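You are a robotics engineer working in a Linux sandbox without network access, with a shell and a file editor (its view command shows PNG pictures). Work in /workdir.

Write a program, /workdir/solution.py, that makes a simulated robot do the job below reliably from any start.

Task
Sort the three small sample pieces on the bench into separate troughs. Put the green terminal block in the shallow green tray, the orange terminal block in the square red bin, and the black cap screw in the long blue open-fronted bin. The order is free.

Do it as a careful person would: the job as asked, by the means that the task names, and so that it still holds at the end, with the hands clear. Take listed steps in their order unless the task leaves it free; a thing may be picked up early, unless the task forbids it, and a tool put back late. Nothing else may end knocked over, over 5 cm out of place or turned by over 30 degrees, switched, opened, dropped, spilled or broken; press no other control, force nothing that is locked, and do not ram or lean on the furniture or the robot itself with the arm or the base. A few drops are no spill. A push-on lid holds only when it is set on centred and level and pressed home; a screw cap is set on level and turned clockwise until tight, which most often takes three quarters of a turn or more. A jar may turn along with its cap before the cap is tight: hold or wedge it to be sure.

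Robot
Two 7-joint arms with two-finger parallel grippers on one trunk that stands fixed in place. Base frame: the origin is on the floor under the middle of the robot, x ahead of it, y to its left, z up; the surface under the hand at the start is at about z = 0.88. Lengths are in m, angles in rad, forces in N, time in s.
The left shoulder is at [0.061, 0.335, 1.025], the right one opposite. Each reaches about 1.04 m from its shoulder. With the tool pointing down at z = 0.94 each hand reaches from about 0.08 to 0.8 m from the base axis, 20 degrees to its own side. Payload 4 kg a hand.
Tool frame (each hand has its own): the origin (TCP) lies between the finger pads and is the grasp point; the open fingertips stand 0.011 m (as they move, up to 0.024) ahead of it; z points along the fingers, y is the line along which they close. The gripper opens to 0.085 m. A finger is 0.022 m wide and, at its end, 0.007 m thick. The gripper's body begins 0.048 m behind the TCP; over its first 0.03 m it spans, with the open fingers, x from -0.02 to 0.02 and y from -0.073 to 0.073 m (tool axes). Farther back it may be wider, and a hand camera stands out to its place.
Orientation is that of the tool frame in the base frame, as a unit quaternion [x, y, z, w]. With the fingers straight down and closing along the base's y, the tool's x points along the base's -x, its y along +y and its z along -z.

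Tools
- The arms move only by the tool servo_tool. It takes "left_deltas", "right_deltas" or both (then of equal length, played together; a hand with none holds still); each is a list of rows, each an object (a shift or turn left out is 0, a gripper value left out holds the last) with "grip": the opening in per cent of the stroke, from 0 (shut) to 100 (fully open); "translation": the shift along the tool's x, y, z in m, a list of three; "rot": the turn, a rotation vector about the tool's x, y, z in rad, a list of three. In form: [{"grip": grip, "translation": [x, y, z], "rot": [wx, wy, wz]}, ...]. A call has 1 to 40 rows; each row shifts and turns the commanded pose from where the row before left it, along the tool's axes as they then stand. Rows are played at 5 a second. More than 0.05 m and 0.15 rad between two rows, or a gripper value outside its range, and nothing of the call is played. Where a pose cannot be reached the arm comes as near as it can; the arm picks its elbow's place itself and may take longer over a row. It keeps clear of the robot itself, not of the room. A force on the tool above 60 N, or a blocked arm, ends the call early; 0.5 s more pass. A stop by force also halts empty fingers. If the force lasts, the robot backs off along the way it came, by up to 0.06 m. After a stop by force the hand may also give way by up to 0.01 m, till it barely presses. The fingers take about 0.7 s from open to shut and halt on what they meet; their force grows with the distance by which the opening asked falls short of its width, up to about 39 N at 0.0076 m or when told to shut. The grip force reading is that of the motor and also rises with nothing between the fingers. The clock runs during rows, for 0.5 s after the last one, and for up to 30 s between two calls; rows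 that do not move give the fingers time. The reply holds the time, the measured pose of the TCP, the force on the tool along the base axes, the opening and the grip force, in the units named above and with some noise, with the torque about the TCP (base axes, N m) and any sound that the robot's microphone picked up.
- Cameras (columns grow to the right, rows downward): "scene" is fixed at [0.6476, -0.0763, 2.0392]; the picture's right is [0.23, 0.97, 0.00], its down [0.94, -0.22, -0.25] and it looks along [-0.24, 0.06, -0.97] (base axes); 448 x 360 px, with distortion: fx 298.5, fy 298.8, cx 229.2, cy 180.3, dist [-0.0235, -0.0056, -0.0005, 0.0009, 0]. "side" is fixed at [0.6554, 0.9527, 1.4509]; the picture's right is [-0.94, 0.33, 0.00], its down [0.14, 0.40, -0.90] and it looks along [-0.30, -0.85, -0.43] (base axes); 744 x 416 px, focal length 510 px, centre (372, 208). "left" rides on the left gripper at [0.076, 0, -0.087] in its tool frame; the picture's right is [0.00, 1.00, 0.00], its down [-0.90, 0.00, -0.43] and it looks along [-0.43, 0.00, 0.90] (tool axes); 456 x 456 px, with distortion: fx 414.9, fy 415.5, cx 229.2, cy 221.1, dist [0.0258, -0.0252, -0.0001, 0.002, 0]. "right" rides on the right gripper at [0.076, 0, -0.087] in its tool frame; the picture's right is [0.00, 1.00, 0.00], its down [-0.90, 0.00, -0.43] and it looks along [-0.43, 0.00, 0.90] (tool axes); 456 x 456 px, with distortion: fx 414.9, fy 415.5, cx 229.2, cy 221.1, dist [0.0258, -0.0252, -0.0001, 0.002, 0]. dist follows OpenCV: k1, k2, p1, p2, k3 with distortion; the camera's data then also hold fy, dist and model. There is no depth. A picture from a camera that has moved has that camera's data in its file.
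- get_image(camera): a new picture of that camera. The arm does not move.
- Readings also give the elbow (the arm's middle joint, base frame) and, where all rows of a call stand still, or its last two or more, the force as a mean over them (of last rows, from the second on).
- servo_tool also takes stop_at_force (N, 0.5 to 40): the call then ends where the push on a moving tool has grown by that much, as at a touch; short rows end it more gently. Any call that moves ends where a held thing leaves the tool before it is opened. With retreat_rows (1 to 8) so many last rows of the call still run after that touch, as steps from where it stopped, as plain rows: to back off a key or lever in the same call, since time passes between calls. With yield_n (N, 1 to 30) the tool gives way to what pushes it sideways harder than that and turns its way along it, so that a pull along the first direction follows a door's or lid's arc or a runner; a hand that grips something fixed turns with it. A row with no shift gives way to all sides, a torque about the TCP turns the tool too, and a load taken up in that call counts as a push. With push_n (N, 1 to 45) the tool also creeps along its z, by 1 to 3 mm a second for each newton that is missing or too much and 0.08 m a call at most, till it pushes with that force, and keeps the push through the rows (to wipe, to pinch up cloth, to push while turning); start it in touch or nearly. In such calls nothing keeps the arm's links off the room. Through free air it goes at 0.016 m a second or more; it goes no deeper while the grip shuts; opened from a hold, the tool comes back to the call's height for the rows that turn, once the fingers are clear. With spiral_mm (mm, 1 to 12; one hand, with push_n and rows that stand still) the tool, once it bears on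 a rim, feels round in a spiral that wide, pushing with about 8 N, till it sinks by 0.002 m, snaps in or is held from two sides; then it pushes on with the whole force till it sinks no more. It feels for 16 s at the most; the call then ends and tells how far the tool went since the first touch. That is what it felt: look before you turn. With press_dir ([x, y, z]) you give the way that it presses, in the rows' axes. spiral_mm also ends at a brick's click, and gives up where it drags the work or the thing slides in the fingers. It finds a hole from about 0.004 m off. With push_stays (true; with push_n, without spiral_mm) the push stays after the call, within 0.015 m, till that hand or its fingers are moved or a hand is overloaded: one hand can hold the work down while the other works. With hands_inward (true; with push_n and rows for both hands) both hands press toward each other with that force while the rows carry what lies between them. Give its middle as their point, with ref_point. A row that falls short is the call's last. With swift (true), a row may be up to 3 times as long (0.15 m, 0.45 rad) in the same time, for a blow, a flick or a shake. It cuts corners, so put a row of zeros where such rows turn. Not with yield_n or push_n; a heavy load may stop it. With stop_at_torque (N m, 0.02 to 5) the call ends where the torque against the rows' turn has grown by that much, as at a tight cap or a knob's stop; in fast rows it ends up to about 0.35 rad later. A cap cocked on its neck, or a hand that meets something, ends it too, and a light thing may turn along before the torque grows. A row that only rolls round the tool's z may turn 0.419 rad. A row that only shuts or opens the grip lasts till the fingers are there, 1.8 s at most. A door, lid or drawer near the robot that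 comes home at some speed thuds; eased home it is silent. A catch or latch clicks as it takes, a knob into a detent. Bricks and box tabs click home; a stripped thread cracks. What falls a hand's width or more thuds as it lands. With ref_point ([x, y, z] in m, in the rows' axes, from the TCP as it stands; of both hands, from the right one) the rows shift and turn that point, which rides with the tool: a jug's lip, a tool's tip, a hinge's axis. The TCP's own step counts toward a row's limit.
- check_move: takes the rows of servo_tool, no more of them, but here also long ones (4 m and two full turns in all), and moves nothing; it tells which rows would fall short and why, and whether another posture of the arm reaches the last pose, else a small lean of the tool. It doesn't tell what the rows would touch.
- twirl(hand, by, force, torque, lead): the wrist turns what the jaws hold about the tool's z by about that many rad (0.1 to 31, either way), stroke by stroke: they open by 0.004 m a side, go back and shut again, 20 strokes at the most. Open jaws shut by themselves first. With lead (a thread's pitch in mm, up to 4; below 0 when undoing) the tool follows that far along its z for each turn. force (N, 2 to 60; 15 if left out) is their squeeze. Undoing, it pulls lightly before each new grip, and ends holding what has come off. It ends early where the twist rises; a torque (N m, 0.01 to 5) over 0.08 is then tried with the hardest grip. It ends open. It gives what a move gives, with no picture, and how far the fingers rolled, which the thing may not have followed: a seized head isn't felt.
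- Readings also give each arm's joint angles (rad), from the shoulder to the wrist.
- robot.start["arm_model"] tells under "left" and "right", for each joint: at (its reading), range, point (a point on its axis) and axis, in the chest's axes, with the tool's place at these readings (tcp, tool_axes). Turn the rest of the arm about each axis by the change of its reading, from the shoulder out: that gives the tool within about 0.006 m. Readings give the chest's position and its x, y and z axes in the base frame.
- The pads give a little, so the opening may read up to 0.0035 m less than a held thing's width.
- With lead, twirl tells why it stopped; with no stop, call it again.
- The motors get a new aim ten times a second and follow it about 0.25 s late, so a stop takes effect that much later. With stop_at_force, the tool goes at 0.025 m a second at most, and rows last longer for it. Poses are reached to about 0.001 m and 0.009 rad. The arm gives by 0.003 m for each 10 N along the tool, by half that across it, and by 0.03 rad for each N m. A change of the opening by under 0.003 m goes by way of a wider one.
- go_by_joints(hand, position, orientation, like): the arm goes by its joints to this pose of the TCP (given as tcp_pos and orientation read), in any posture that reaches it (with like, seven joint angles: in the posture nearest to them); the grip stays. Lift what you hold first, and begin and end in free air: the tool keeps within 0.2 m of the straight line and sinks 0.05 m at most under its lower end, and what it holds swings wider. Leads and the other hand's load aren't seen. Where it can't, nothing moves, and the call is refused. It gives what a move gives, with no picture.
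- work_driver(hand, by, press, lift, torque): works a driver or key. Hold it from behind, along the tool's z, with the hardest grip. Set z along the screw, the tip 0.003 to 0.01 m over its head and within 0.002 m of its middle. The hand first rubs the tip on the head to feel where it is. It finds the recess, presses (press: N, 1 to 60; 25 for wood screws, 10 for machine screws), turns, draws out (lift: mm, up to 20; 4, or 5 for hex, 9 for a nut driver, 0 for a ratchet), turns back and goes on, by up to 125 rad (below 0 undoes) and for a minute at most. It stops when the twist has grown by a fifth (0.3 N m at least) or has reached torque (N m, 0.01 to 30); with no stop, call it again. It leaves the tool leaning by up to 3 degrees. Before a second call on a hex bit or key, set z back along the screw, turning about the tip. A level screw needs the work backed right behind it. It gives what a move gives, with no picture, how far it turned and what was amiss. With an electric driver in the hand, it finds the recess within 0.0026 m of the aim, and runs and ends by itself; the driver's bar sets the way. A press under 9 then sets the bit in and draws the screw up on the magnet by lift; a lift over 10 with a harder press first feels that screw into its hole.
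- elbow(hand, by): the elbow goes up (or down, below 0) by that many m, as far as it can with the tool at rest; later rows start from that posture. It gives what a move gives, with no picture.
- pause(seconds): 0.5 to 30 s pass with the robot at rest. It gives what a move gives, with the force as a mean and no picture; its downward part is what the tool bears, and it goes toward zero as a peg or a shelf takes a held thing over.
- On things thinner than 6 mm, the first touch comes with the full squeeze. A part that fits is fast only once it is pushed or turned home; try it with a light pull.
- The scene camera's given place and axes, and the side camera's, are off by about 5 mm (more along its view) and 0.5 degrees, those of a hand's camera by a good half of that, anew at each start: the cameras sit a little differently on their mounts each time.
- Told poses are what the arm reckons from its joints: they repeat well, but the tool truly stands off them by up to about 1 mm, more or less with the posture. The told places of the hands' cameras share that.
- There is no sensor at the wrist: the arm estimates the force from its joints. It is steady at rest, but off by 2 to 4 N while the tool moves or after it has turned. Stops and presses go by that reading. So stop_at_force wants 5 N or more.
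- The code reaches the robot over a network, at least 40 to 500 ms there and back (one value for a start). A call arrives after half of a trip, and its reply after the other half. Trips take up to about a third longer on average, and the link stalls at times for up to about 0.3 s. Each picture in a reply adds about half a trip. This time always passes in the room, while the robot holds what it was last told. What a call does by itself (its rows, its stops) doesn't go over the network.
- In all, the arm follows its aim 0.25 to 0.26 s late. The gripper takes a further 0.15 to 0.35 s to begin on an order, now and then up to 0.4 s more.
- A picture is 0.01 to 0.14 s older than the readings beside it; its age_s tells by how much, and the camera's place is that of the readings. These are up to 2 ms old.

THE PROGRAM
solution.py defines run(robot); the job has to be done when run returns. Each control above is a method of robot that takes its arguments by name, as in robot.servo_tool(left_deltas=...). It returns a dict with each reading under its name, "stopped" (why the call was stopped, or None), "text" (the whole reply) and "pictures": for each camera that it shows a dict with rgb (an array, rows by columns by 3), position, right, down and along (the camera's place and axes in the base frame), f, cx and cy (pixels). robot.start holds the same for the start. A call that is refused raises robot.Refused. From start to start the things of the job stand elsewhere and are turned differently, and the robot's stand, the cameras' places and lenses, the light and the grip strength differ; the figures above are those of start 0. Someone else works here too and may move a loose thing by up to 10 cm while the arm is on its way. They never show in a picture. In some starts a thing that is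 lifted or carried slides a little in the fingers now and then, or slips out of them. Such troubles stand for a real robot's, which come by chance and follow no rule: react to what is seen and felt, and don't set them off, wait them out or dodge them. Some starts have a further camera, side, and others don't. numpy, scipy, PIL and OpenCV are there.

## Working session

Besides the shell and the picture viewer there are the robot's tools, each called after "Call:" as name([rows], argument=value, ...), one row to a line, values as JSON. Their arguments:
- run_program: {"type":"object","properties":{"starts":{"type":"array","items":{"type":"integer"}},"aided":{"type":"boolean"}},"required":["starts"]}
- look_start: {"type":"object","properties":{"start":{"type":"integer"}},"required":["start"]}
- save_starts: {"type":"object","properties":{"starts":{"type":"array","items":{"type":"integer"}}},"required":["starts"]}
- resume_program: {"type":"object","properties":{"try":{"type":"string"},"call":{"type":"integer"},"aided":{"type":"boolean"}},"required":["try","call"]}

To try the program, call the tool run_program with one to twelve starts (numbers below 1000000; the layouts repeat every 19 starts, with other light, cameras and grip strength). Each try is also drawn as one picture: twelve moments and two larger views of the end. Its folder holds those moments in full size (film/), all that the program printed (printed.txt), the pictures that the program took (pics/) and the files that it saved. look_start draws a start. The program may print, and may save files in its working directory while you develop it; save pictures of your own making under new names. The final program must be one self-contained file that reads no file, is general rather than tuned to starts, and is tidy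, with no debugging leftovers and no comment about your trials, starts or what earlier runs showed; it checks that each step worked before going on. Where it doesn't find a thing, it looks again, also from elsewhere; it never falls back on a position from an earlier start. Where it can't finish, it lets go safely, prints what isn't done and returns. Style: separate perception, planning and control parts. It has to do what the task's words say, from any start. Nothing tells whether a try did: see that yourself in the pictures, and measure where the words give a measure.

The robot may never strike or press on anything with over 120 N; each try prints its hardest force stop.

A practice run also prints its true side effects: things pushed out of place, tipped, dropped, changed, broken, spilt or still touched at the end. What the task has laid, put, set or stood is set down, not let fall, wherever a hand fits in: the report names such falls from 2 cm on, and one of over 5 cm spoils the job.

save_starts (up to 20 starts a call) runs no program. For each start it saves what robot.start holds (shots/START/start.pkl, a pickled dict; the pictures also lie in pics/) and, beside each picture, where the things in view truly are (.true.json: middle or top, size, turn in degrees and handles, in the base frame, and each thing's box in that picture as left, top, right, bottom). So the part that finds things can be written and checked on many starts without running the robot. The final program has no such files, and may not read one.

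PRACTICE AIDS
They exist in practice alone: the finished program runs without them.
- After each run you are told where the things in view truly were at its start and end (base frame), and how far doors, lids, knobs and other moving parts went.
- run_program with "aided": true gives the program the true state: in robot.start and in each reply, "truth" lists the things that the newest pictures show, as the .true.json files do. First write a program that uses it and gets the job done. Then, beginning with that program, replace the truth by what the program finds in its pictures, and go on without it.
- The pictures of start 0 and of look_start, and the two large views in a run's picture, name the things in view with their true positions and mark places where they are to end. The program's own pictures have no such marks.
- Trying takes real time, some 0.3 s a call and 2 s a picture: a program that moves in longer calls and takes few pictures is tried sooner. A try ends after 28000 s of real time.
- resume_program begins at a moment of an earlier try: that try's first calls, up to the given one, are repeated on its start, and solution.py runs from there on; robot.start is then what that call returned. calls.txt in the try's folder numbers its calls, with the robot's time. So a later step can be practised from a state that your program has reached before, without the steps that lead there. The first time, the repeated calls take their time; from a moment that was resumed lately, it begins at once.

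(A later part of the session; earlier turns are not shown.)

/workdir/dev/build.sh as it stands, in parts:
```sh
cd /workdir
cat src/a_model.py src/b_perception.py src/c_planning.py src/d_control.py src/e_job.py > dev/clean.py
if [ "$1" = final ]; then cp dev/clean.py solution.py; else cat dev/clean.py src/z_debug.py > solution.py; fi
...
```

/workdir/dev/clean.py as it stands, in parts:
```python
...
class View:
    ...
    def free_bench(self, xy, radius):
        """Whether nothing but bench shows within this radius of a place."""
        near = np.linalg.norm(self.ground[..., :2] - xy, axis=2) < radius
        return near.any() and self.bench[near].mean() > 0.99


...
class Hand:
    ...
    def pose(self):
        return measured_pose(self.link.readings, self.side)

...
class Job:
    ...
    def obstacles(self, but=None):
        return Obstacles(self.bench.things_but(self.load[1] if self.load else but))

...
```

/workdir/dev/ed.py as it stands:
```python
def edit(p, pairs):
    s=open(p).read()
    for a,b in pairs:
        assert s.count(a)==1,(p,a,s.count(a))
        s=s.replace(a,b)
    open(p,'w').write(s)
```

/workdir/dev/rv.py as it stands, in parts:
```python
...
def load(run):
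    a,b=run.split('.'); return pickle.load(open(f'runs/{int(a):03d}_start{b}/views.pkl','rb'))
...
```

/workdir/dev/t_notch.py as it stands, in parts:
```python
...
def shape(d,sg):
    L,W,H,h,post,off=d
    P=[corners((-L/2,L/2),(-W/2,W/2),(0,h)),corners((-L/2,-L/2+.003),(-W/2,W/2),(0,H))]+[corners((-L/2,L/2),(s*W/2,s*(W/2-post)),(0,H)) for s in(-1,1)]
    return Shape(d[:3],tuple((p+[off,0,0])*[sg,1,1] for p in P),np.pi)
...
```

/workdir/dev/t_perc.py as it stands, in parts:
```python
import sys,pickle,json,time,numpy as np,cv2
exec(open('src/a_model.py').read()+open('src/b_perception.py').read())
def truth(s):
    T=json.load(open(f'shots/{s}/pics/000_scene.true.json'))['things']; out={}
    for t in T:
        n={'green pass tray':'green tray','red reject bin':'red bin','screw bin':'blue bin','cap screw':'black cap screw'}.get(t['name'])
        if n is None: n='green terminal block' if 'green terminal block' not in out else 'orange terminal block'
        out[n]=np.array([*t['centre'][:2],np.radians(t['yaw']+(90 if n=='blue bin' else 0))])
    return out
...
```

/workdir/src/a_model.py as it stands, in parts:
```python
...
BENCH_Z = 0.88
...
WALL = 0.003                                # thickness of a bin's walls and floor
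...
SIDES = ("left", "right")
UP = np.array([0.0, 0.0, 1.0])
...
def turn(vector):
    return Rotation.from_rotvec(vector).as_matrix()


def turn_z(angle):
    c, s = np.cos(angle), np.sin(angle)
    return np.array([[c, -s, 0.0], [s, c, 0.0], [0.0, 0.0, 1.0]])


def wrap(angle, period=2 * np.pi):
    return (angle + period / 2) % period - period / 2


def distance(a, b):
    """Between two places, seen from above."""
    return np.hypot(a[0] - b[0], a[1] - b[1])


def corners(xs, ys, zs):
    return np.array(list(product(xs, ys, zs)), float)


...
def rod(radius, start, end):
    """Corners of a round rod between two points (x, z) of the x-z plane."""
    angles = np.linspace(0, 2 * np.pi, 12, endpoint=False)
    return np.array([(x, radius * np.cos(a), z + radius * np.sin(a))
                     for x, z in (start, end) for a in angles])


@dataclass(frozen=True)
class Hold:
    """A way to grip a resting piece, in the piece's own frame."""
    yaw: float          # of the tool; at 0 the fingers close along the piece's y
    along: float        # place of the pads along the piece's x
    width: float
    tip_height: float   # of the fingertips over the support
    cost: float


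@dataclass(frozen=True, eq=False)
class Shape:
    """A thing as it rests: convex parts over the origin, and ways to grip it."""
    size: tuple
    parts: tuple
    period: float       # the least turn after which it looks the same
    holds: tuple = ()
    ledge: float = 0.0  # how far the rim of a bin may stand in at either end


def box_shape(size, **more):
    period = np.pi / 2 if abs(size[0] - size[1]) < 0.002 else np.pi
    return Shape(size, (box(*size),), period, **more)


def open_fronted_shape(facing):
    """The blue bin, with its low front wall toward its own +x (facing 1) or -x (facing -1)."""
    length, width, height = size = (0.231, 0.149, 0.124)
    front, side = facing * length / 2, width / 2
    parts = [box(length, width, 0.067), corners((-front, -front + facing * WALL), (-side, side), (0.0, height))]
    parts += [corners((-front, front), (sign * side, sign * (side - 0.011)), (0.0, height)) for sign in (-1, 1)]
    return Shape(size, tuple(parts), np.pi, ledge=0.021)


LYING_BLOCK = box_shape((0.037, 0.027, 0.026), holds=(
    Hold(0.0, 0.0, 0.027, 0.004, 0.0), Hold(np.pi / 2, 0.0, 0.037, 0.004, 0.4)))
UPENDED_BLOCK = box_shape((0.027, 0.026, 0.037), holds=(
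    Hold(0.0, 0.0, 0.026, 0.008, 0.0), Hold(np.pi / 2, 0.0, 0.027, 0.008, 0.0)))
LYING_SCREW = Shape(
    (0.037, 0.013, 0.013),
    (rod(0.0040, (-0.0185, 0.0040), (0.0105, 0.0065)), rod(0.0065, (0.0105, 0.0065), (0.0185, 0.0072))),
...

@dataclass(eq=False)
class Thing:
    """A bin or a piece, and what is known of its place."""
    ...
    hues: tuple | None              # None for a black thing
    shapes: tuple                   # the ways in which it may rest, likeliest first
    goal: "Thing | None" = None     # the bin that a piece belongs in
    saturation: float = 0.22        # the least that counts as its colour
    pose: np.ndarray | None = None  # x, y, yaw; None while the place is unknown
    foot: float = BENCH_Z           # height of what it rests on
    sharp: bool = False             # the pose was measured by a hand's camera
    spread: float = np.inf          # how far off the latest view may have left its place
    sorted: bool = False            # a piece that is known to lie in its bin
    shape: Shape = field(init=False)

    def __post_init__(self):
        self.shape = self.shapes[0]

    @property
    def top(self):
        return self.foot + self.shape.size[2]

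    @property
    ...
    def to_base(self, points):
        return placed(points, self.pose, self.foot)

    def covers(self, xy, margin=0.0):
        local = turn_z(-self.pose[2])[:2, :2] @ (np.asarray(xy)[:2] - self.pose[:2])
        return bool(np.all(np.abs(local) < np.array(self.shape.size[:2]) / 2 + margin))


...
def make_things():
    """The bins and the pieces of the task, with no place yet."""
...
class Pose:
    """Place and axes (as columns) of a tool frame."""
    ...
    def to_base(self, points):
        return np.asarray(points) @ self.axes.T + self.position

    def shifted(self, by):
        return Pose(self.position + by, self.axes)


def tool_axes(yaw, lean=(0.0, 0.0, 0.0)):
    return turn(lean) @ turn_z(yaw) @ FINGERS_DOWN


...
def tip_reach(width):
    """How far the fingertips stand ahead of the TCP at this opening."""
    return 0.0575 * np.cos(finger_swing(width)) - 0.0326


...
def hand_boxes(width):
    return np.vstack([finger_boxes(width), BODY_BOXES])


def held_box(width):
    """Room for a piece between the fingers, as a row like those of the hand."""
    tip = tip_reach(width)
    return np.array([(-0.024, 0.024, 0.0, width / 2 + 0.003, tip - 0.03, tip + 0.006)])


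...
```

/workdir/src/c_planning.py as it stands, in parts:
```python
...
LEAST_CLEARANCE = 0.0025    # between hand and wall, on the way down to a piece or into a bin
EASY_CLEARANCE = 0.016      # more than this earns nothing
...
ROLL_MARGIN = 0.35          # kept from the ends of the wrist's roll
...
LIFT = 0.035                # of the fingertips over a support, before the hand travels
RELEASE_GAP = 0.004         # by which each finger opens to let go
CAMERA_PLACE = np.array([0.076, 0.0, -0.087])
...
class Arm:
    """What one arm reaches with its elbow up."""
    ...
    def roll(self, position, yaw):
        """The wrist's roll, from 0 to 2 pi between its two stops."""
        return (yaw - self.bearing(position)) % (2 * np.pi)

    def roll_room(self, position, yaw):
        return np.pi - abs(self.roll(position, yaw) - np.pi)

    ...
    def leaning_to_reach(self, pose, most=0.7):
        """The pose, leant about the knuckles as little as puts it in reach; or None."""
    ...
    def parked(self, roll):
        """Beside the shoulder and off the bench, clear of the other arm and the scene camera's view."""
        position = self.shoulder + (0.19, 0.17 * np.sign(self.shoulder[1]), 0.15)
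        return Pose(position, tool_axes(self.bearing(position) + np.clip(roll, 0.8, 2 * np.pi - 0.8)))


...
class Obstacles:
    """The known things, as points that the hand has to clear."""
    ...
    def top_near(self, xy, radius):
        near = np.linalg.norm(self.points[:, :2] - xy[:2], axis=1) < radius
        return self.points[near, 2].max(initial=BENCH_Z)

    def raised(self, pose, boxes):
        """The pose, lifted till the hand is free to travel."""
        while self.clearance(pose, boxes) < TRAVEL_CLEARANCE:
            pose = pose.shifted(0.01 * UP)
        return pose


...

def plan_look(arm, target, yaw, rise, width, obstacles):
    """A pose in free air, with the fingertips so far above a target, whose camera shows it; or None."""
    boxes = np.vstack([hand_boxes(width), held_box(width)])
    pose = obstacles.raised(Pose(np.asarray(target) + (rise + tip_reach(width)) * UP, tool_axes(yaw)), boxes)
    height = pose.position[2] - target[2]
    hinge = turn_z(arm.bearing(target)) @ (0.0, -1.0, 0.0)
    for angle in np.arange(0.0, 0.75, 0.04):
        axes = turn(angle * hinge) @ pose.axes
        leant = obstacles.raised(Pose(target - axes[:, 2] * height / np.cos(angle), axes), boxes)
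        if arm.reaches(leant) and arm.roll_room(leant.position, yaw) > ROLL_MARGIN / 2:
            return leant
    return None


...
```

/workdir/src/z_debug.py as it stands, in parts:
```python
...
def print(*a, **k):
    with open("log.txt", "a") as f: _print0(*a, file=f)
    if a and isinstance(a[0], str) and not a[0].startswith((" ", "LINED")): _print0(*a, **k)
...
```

View /workdir/view/a.png

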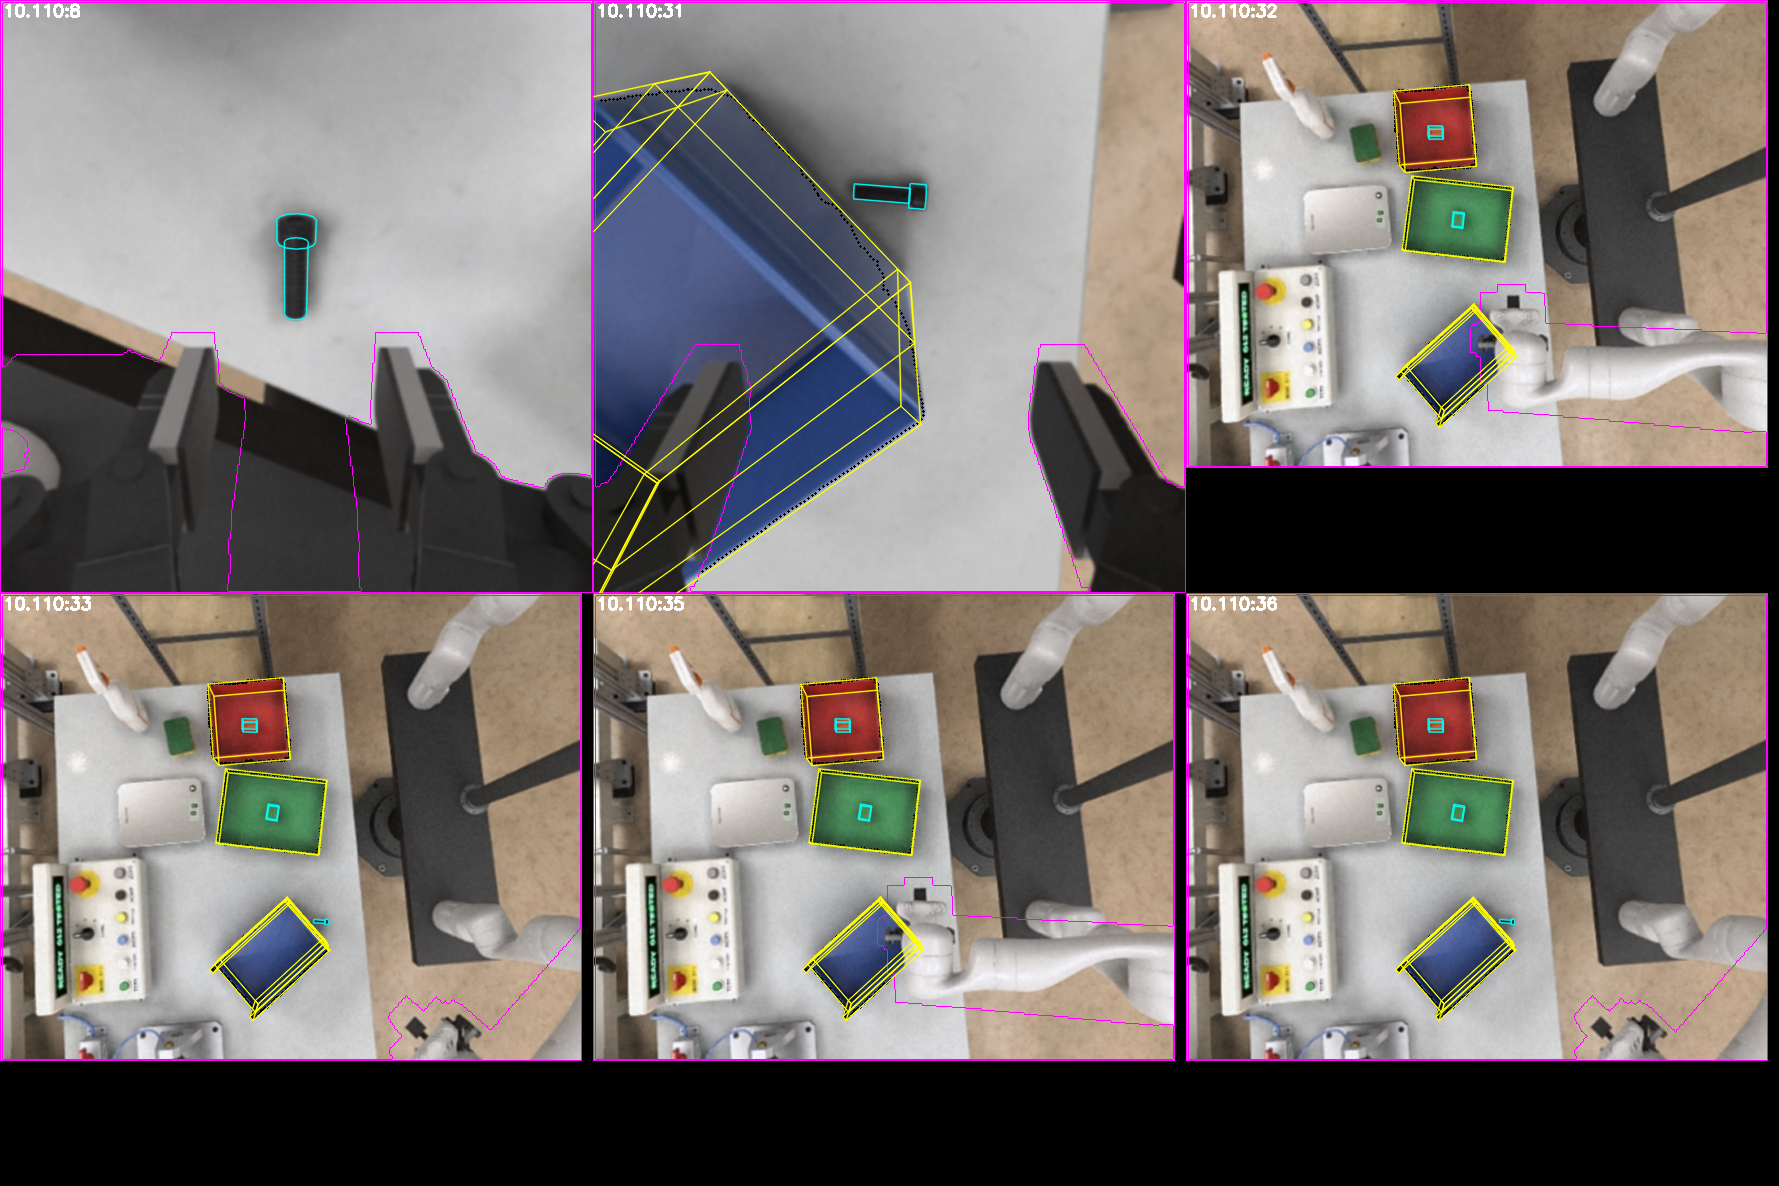

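```bash
cd /workdir && cp -r src src_v2 && python3 - <<'F'
import sys,re; sys.path.insert(0,'dev')
from ed import edit
s=open('src/a_model.py').read()
a=s.index('@dataclass(frozen=True)\nclass Hold'); b=s.index('@dataclass(frozen=True, eq=False)\nclass Shape')
s=s[:a]+'''@dataclass(frozen=True)
class Hold:
    """A way to grip a resting piece, in the piece's own frame."""
    yaw: float          # of the tool; at 0 the fingers close along the piece's y
    spot: tuple         # x and y of the middle of the pads
    span: float         # of the piece between the open fingers
    width: float        # of the piece once the fingers have shut and turned it square
    cost: float


def holds_across(size, yaw, width, cost, middle, asides):
    """Holds across one side of a piece: square at its middle, and for tight places off centre and askew."""
    area = corners(np.linspace(-size[0] / 2, size[0] / 2, 21), np.linspace(-size[1] / 2, size[1] / 2, 15), (0.0,))
    holds = []
    for aside, askew in product((0.0, *asides), (0.0, -0.39, 0.39, -0.78, 0.78)[:3 if yaw else 5]):
        spot = turn_z(yaw) @ (middle + aside, 0.0, 0.0)
        local = (area - spot) @ turn_z(yaw + askew)
        span = 2 * np.abs(local[np.abs(local[:, 0]) < 0.015, 1]).max()
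        holds.append(Hold(yaw + askew, tuple(spot[:2]), span, width, cost + 0.4 * bool(aside) + 1.5 * abs(askew)))
    return tuple(holds)


'''+s[b:]
a=s.index('LYING_BLOCK ='); b=s.index('@dataclass(eq=False)\nclass Thing')
s=s[:a]+'''def block_shape(size, tip_height):
    holds = (holds_across(size, 0.0, size[1], 0.0, 0.0, (-size[0] / 4, size[0] / 4))
             + holds_across(size, np.pi / 2, size[0], 40 * (size[0] - size[1]), 0.0, (-size[1] / 4, size[1] / 4)))
    return box_shape(size, holds=holds, tip_height=tip_height)


def screw_shape():
    """The cap screw on its side, with its head toward its own +x."""
    size = (0.037, 0.013, 0.013)
    shank, head = rod(0.004, (-0.0185, 0.004), (0.0105, 0.0065)), rod(0.0065, (0.0105, 0.0065), (0.0185, 0.0072))
    holds = (holds_across(size, 0.0, 0.008, 0.0, -0.005, (-0.007, 0.014))
             + holds_across(size, np.pi / 2, size[0], 1.5, 0.0, (-0.006, 0.006)))
    return Shape(size, (shank, head), 2 * np.pi, holds, tip_height=0.001)


LYING_BLOCK = block_shape((0.037, 0.027, 0.026), 0.004)
UPENDED_BLOCK = block_shape((0.027, 0.026, 0.037), 0.008)
LYING_SCREW = screw_shape()


'''+s[b:]
open('src/a_model.py','w').write(s)
edit('src/a_model.py',[
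('''    period: float       # the least turn after which it looks the same
    holds: tuple = ()
    ledge: float = 0.0  # how far the rim of a bin may stand in at either end
''','''    period: float           # the least turn after which it looks the same
    holds: tuple = ()
    tip_height: float = 0.0     # of the fingertips over the support, at a grasp
    ledge: float = 0.0      # how far the rim of a bin may stand in at either end

    @property
    def thin(self):
        return self.size[2] < 0.02
'''),
('''    sorted: bool = False            # a piece that is known to lie in its bin
''','''    sorted: bool = False            # a piece that is known to lie in its bin
    failures: int = 0               # setbacks with a piece so far
'''),
])

s=open('src/c_planning.py').read()
a=s.index('@dataclass\nclass Descent'); b=s.index('def plan_look')
s=s[:a]+'''@dataclass
class Descent:
    """A way straight down, from free air to where the fingers shut or open."""
    arm: Arm
    path: list
    opening: float
    clearance: float
    cost: float


def plan_descent(arm, bottom, opening, obstacles, most_lean, most_cost=np.inf, caution=1.0):
    """The way down to a pose, or None where it is out of reach, too narrow or too costly."""
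    def cost_at(clearance):
        return (2.5 * caution * max(0.0, 1 - clearance / EASY_CLEARANCE) ** 2 + 3 * np.linalg.norm(lowest.lean)
                + max(0.0, 0.8 - room)) if clearance > LEAST_CLEARANCE else np.inf

    room = arm.roll_room(bottom.position, bottom.yaw)
    lowest = arm.leaning_to_reach(bottom, most_lean) if room > ROLL_MARGIN else None
    boxes = hand_boxes(opening)
    if lowest is None or cost_at(obstacles.clearance(lowest, boxes)) >= most_cost:
        return None
    top = obstacles.raised(bottom.shifted(LIFT * UP), np.vstack([boxes, held_box(opening)]))
    height = top.position[2] - bottom.position[2]
    path = [arm.leaning_to_reach(bottom.shifted(rise * UP))
            for rise in np.linspace(height, 0, int(height / 0.012) + 2)]
    if any(pose is None for pose in path):
        return None
    clearance = min(obstacles.clearance(pose, boxes) for pose in path)
    cost = cost_at(clearance) + np.linalg.norm(path[0].lean)
    return Descent(arm, path, opening, clearance, cost) if cost < most_cost else None


def tips_at(xy, height, axes, width):
    """The pose with the pads' ends over xy and their lowest corner at this height."""
    tip = tip_reach(width)
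    lowest = (corners((-0.011, 0.011), (-width / 2 - 0.007, width / 2 + 0.007), (tip,)) @ axes.T)[:, 2].min()
    return Pose(np.array([*(xy[:2] - (tip - 0.006) * axes[:2, 2]), height - lowest]), axes)


def grasp_tilts(shape):
    """Leans of the hand about its x and y at which both pads still get hold of a piece."""
    rolls, pitches = (0.0, -0.11, 0.11, -0.23, 0.23), (0.0, -0.15, 0.15, -0.28, 0.28, -0.41, 0.41)
    if shape.thin:
        return [(0.0, pitch) for pitch in pitches] + [(roll, 0.0) for roll in rolls[1:3]]
    return list(product(rolls, pitches))


def plan_grasp(arm, piece, width, obstacles, hand_pose, most_cost):
    """The cheapest way for an arm to take a piece by one of its holds of this width, or None."""
    way = distance(hand_pose.position, piece.pose)
    options = sorted(((way + hold.cost + 33 * (0.009 - gap), np.hypot(*tilt), hold, gap, tilt)
                      for hold in piece.shape.holds if hold.width == width
                      for gap in (0.009, 0.006, 0.0035) for tilt in grasp_tilts(piece.shape)),
                     key=lambda option: option[0] + 4 * option[1])
    best = None
    for (cost, lean, hold, gap, tilt), flip in product(options, (0.0, np.pi)):
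        if cost + 4 * lean >= most_cost:
            break
        spot, yaw = piece.to_base((*hold.spot, 0.0)), piece.pose[2] + hold.yaw + flip
        opening = hold.span + 2 * gap
        bottom = tips_at(spot, piece.foot + piece.shape.tip_height, tool_axes(yaw) @ turn((*tilt, 0.0)), opening)
        in_view = obstacles.top_near((bottom.to_base(CAMERA_PLACE) + spot) / 2, 0.03) - BENCH_Z
        cost += 0.08 * abs(wrap(yaw - hand_pose.yaw)) + 3 * in_view
        grasp = plan_descent(arm, bottom, opening, obstacles, 0.04 if piece.shape.thin else 0.16,
                             most_cost - cost, 1 + piece.failures)
        if grasp is not None:
            grasp.cost += cost
            best, most_cost = grasp, grasp.cost
    return best


def plan_release(arm, piece, width, obstacles, hand_roll):
    """The cheapest way for an arm to set a piece that it holds at this width down in its bin, or None."""
    bin_, opening = piece.goal, width + 2 * RELEASE_GAP
    options = []
    for x, y, quarter in product(np.linspace(-0.075, 0.075, 7), np.linspace(-0.04, 0.04, 5), range(4)):
        spot, yaw = bin_.to_base((x, y, 0.0)), bin_.pose[2] + quarter * np.pi / 2
        if bin_.covers(spot, -0.045):
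            options.append((4 * np.hypot(x, y) + 0.08 * abs(arm.roll(spot, yaw) - hand_roll), x, y, yaw))
    best, most_cost = None, np.inf
    for cost, x, y, yaw in sorted(options):
        if cost >= most_cost:
            break
        bottom = tips_at(bin_.to_base((x, y, 0.0)), bin_.foot + WALL + piece.shape.tip_height,
                         tool_axes(yaw), opening)
        release = plan_descent(arm, bottom, opening, obstacles, 0.3, most_cost - cost)
        if release is not None and (width < 0.015 or release.clearance > 0.006):
            release.cost += cost
            best, most_cost = release, release.cost
    return best


def plan_pick(arms, piece, obstacles, hand_poses, most_cost=30.0):
    """The cheapest grasp of a piece, or None. Its cost counts a relay where that arm can't go on to the bin."""
    best = None
    widths = sorted({hold.width for hold in piece.shape.holds})
    for width, arm in product(widths, sorted(arms, key=lambda arm: distance(arm.shoulder, piece.pose))):
        relay = RELAY_COST * (plan_release(arm, piece, width, obstacles, np.pi) is None)
        grasp = plan_grasp(arm, piece, width, obstacles, hand_poses[arm.side], most_cost - relay)
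        if grasp is not None:
            grasp.cost += relay
            best, most_cost = grasp, grasp.cost
    return best


def plan_relay(arms, piece, arm, width, hand_yaw, obstacles, overview):
    """A way for an arm to set a piece down on free bench, best where it is easy to take on to its bin; or None.

    The piece's pose is taken to be the one that goes with the hand's yaw.
    """
    middle = (piece.pose[:2] + (0.45, piece.goal.pose[1] / 3)) / 2
    spots = sorted(product(np.arange(0.33, 0.63, 0.02), np.arange(-0.36, 0.40, 0.02)),
                   key=lambda spot: np.linalg.norm(spot - middle))
    free = (np.array(spot) for spot in spots if overview.free_bench(spot, 0.05)
            and obstacles.top_near(np.array(spot), 0.055) == BENCH_Z)
    opening, best = width + 2 * RELEASE_GAP, None
    for spot, by in product(islice(free, 0, 80, 4), (0.0, 1.2, -1.2)):
        bottom = tips_at(spot, BENCH_Z + piece.shape.tip_height, tool_axes(hand_yaw + by), opening)
        release = plan_descent(arm, bottom, opening, obstacles, 0.04)
        if release is None:
            continue
        moved = replace(piece, pose=np.array([*spot, piece.pose[2] + by]), foot=BENCH_Z)
        onward = plan_pick(arms, moved, obstacles, dict.fromkeys(SIDES, bottom), 1.0)
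        release.cost += RELAY_COST if onward is None else onward.cost
        if release.cost < 0.5:
            return release
        if best is None or release.cost < best.cost:
            best = release
    return best


'''+s[b:]
s=s.replace("RELEASE_GAP = 0.004 ","RELAY_COST = 2.5            # of setting a piece down on the way and taking it anew\nRELEASE_GAP = 0.004 ")
open('src/c_planning.py','w').write(s)
F
cat > dev/t_plan.py <<'F'
import sys; sys.path.insert(0,'dev')
from t_perc import *
exec(open('src/c_planning.py').read())
np.set_printoptions(precision=3,suppress=True)
if __name__=='__main__':
  for s in range(19):
    d=pickle.load(open(f'shots/{s}/start.pkl','rb')); T=truth(s); bins,pieces=make_things()
    for t in bins+pieces: t.pose=T[t.name]
    arms=[Arm(x,d) for x in SIDES]; out=[]; t0=time.time()
    for p in pieces:
        ob=Obstacles([t for t in bins+pieces if t is not p]); y={a.side:a.parked(3.) for a in arms}
        g=plan_pick(arms,p,ob,y); b=g.path[-1]
        out.append(f"{p.name[:2]} {g.arm.side[0]} o{g.opening*1e3:.0f} a{np.degrees(wrap(b.yaw-p.pose[2],np.pi)):.0f} c{min(g.clearance,.099)*1e3:.0f} l{np.linalg.norm(b.lean):.2f} ${g.cost:.1f}")
    print(s,' | '.join(out),'%.1fs'%(time.time()-t0))
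F
OMP_NUM_THREADS=1 python3 dev/t_plan.py
```

```text
0 gr l o55 a-90 c24 l0.00 $0.8 | or r o55 a90 c21 l0.00 $1.0 | bl l o31 a-0 c24 l0.00 $0.4 3.0s
1 gr l o45 a0 c48 l0.00 $0.6 | or r o45 a0 c26 l0.00 $0.5 | bl l o31 a-0 c13 l0.11 $1.1 0.3s
2 gr l o45 a-0 c22 l0.00 $0.6 | or r o45 a0 c28 l0.00 $0.4 | bl l o31 a0 c18 l0.00 $0.6 0.3s
3 gr l o45 a0 c77 l0.00 $0.5 | or r o57 a22 c13 l0.00 $1.3 | bl l o31 a-0 c71 l0.00 $0.6 0.3s
4 gr l o45 a0 c30 l0.00 $0.7 | or r o45 a-0 c39 l0.00 $0.5 | bl l o31 a0 c99 l0.00 $0.4 0.2s
5 gr r o45 a0 c20 l0.00 $0.6 | or r o45 a0 c48 l0.00 $0.4 | bl l o31 a0 c99 l0.00 $0.7 0.3s
6 gr l o45 a0 c80 l0.00 $0.4 | or r o45 a0 c26 l0.00 $0.4 | bl l o31 a0 c8 l0.11 $1.7 0.4s
7 gr l o45 a-0 c99 l0.00 $0.3 | or r o39 a0 c15 l0.00 $0.7 | bl l o31 a0 c16 l0.00 $0.8 0.4s
8 gr l o45 a0 c25 l0.00 $0.4 | or r o45 a0 c93 l0.00 $0.4 | bl l o43 a22 c12 l0.15 $2.6 0.7s
9 gr r o45 a0 c45 l0.00 $0.5 | or l o45 a0 c24 l0.00 $0.5 | bl l o31 a0 c25 l0.00 $0.7 0.3s
10 gr l o45 a0 c99 l0.00 $0.4 | or r o45 a0 c26 l0.00 $0.5 | bl l o31 a0 c81 l0.00 $0.5 0.2s
11 gr r o45 a0 c62 l0.00 $0.6 | or r o39 a-0 c12 l0.23 $1.9 | bl r o31 a0 c23 l0.00 $0.5 0.9s
12 gr l o45 a0 c25 l0.00 $0.5 | or r o57 a-22 c19 l0.00 $1.2 | bl l o31 a0 c68 l0.00 $0.3 0.4s
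13 gr l o45 a-0 c39 l0.00 $0.5 | or r o45 a0 c82 l0.00 $0.5 | bl l o20 a0 c5 l0.11 $2.5 0.9s
14 gr l o45 a0 c61 l0.00 $0.4 | or r o45 a0 c14 l0.19 $1.0 | bl l o31 a0 c59 l0.00 $0.5 0.8s
15 gr l o45 a0 c20 l0.00 $0.6 | or r o57 a-22 c15 l0.00 $1.3 | bl l o31 a0 c12 l0.00 $0.4 0.5s
16 gr l o45 a0 c99 l0.00 $0.5 | or r o45 a0 c12 l0.00 $1.1 | bl l o31 a0 c24 l0.00 $0.7 0.3s
17 gr r o45 a0 c99 l0.00 $0.6 | or r o45 a0 c99 l0.00 $0.3 | bl l o31 a0 c45 l0.00 $0.7 0.5s
18 gr l o45 a0 c30 l0.00 $0.5 | or r o45 a0 c41 l0.00 $0.4 | bl l o31 a0 c37 l0.00 $0.6 0.4s
```

```bash
cd /workdir && python3 - <<'F'
import sys; sys.path.insert(0,'dev')
from ed import edit
edit('src/c_planning.py',[
('''    """The cheapest grasp of a piece, or None. Its cost counts a relay where that arm can't go on to the bin."""''',
 '''    """The cheapest grasp of a piece, or None. Its cost counts the way on: into the bin, or to a relay."""'''),
('''        relay = RELAY_COST * (plan_release(arm, piece, width, obstacles, np.pi) is None)
        grasp = plan_grasp(arm, piece, width, obstacles, hand_poses[arm.side], most_cost - relay)
        if grasp is not None:
            grasp.cost += relay
''','''        release = plan_release(arm, piece, width, obstacles, np.pi)
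        onward = RELAY_COST if release is None else release.cost
        grasp = plan_grasp(arm, piece, width, obstacles, hand_poses[arm.side], most_cost - onward)
        if grasp is not None:
            grasp.cost += onward
'''),
("RELAY_COST = 2.5 ","RELAY_COST = 3.5 "),
("opening, best = width + 2 * RELEASE_GAP, None\n","opening, releases = width + 2 * RELEASE_GAP, []\n"),
('''dict.fromkeys(SIDES, bottom), 1.0)
        release.cost += RELAY_COST if onward is None else onward.cost
        if release.cost < 0.5:
            return release
        if best is None or release.cost < best.cost:
            best = release
    return best
''','''dict.fromkeys(SIDES, bottom), RELAY_COST)
        release.cost += RELAY_COST if onward is None else onward.cost
        releases.append(release)
        if len(releases) >= 6 and onward is not None:
            break
    return min(releases, key=lambda release: release.cost, default=None)
'''),
])
F
cat > dev/t_mc.py <<'F'
# coverage of grasps for pieces put near walls: t_mc.py seed n
import sys; sys.path.insert(0,'dev')
from t_plan import *
rng=np.random.default_rng(int(sys.argv[1])); L=[]
def gap_to(p,b):
    """signed: least horizontal distance from the piece's outline to the bin's walls, inside?"""
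    pts=p.to_base(np.vstack(p.shape.parts))[:,:2]; l=(pts-b.pose[:2])@turn_z(b.pose[2])[:2,:2]; h=np.array(b.shape.size[:2])/2
    q=np.abs(l)-h; d=np.where((q>0).any(1),np.linalg.norm(q.clip(0),axis=1),q.max(1))
    return (d.min(),False) if d.min()>0 else (-d.max()-WALL,True)
while len(L)<int(sys.argv[2]):
    s=rng.integers(19); d=pickle.load(open(f'shots/{s}/start.pkl','rb')); T=truth(s); bins,pieces=make_things()
    for t in bins+pieces: t.pose=T[t.name].copy()
    p=pieces[rng.choice([0,1,2,2])]; arms=[Arm(x,d) for x in SIDES]; p0=p.pose.copy()
    for _ in range(300):
        a=rng.uniform(0,6.3); sh=rng.uniform(0,1)*(rng.random()<.5)
        p.pose=np.array([*(p0[:2]+sh*(p.goal.pose[:2]-p0[:2])+rng.uniform(.0,.1)*np.array([np.cos(a),np.sin(a)])),rng.uniform(0,6.3)])
        G=[gap_to(p,b) for b in bins]; k=int(np.argmin([g[0] for g in G])); g,ins=G[k]
        if 0<g<.03 and not p.goal.covers(p.pose) and all(distance(p.pose,o.pose)>.045 for o in pieces if o is not p): break
    else: continue
    p.foot=BENCH_Z+WALL*ins
    ob=Obstacles([t for t in bins if t is not p]); t0=time.time()
    r=plan_pick(arms,p,ob,{a.side:a.parked(3.) for a in arms}); g2=sorted(x[0] for x in G)[1]
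    L.append(dict(s=s,name=p.name,bin=bins[k].name,ins=ins,gap=g,gap2=g2,pose=p.pose,ang=np.degrees(abs(wrap(p.pose[2]-bins[k].pose[2],np.pi))),ok=r and r.clearance,lean=r and np.linalg.norm(r.path[-1].lean),t=time.time()-t0))
pickle.dump(L,open(f'dev/mc_{sys.argv[1]}.pkl','wb'))
F
cat > dev/t_mcrep.py <<'F'
import pickle,glob,numpy as np,collections
L=sum([pickle.load(open(f,'rb')) for f in glob.glob('dev/mc_*.pkl')],[])
print(len(L),'time p50/p90/max',np.percentile([l['t'] for l in L],[50,90,100]).round(1))
G=collections.defaultdict(list)
for l in L: G['screw' if 'screw' in l['name'] else 'block',l['bin'],l['ins']].append(l)
for k in sorted(G):
    print(k,' '.join('%d-%d: %d/%d(%d)'%(a,b,sum(bool(l['ok']) for l in g),len(g),sum((l['ok'] or 0)>.005 for l in g)) for a,b in((0,4),(4,10),(10,20),(20,30)) for g in [[l for l in G[k] if a<=1000*l['gap']<b]]))
for l in L:
    if not l['ok']: print(l['s'],l['name'][:5],l['bin'],l['ins'],'gap %.0f/%.0f ang %.0f'%(1000*l['gap'],1000*l['gap2'],l['ang']),l['pose'].round(3))
F
export OMP_NUM_THREADS=1; time (python3 dev/t_mc.py 1 150 & python3 dev/t_mc.py 2 150; wait); python3 dev/t_mcrep.py
```

```text
300 time p50/p90/max [0.5 2.  7. ]
('block', 'blue bin', False) 0-4: 1/1(1) 4-10: 0/0(0) 10-20: 1/1(1) 20-30: 7/7(7)
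('block', 'green tray', False) 0-4: 15/15(14) 4-10: 19/19(19) 10-20: 29/29(29) 20-30: 30/30(30)
('block', 'red bin', False) 0-4: 5/5(5) 4-10: 9/9(9) 10-20: 18/18(18) 20-30: 22/22(22)
('screw', 'blue bin', False) 0-4: 4/7(4) 4-10: 19/19(15) 10-20: 17/17(17) 20-30: 36/37(35)
('screw', 'green tray', False) 0-4: 10/10(9) 4-10: 6/7(5) 10-20: 20/21(13) 20-30: 14/14(13)
('screw', 'green tray', True) 0-4: 2/2(2) 4-10: 0/0(0) 10-20: 3/3(1) 20-30: 0/0(0)
('screw', 'red bin', False) 0-4: 0/0(0) 4-10: 0/0(0) 10-20: 3/3(3) 20-30: 3/3(3)
('screw', 'red bin', True) 0-4: 0/1(0) 4-10: 0/0(0) 10-20: 0/0(0) 20-30: 0/0(0)
17 black blue bin False gap 1/106 ang 73 [0.588 0.15  2.201]
8 black red bin True gap 3/118 ang 61 [ 0.622 -0.225  1.017]
3 black blue bin False gap 1/140 ang 0 [0.541 0.26  1.128]
1 black blue bin False gap 21/23 ang 85 [0.601 0.2   5.542]
1 black green tray False gap 6/7 ang 9 [0.676 0.184 1.421]
1 black green tray False gap 14/19 ang 75 [0.604 0.185 3.402]
14 black blue bin False gap 2/173 ang 3 [0.564 0.219 6.136]
real	2m16.446s
user	3m58.859s
sys	0m1.698s
```

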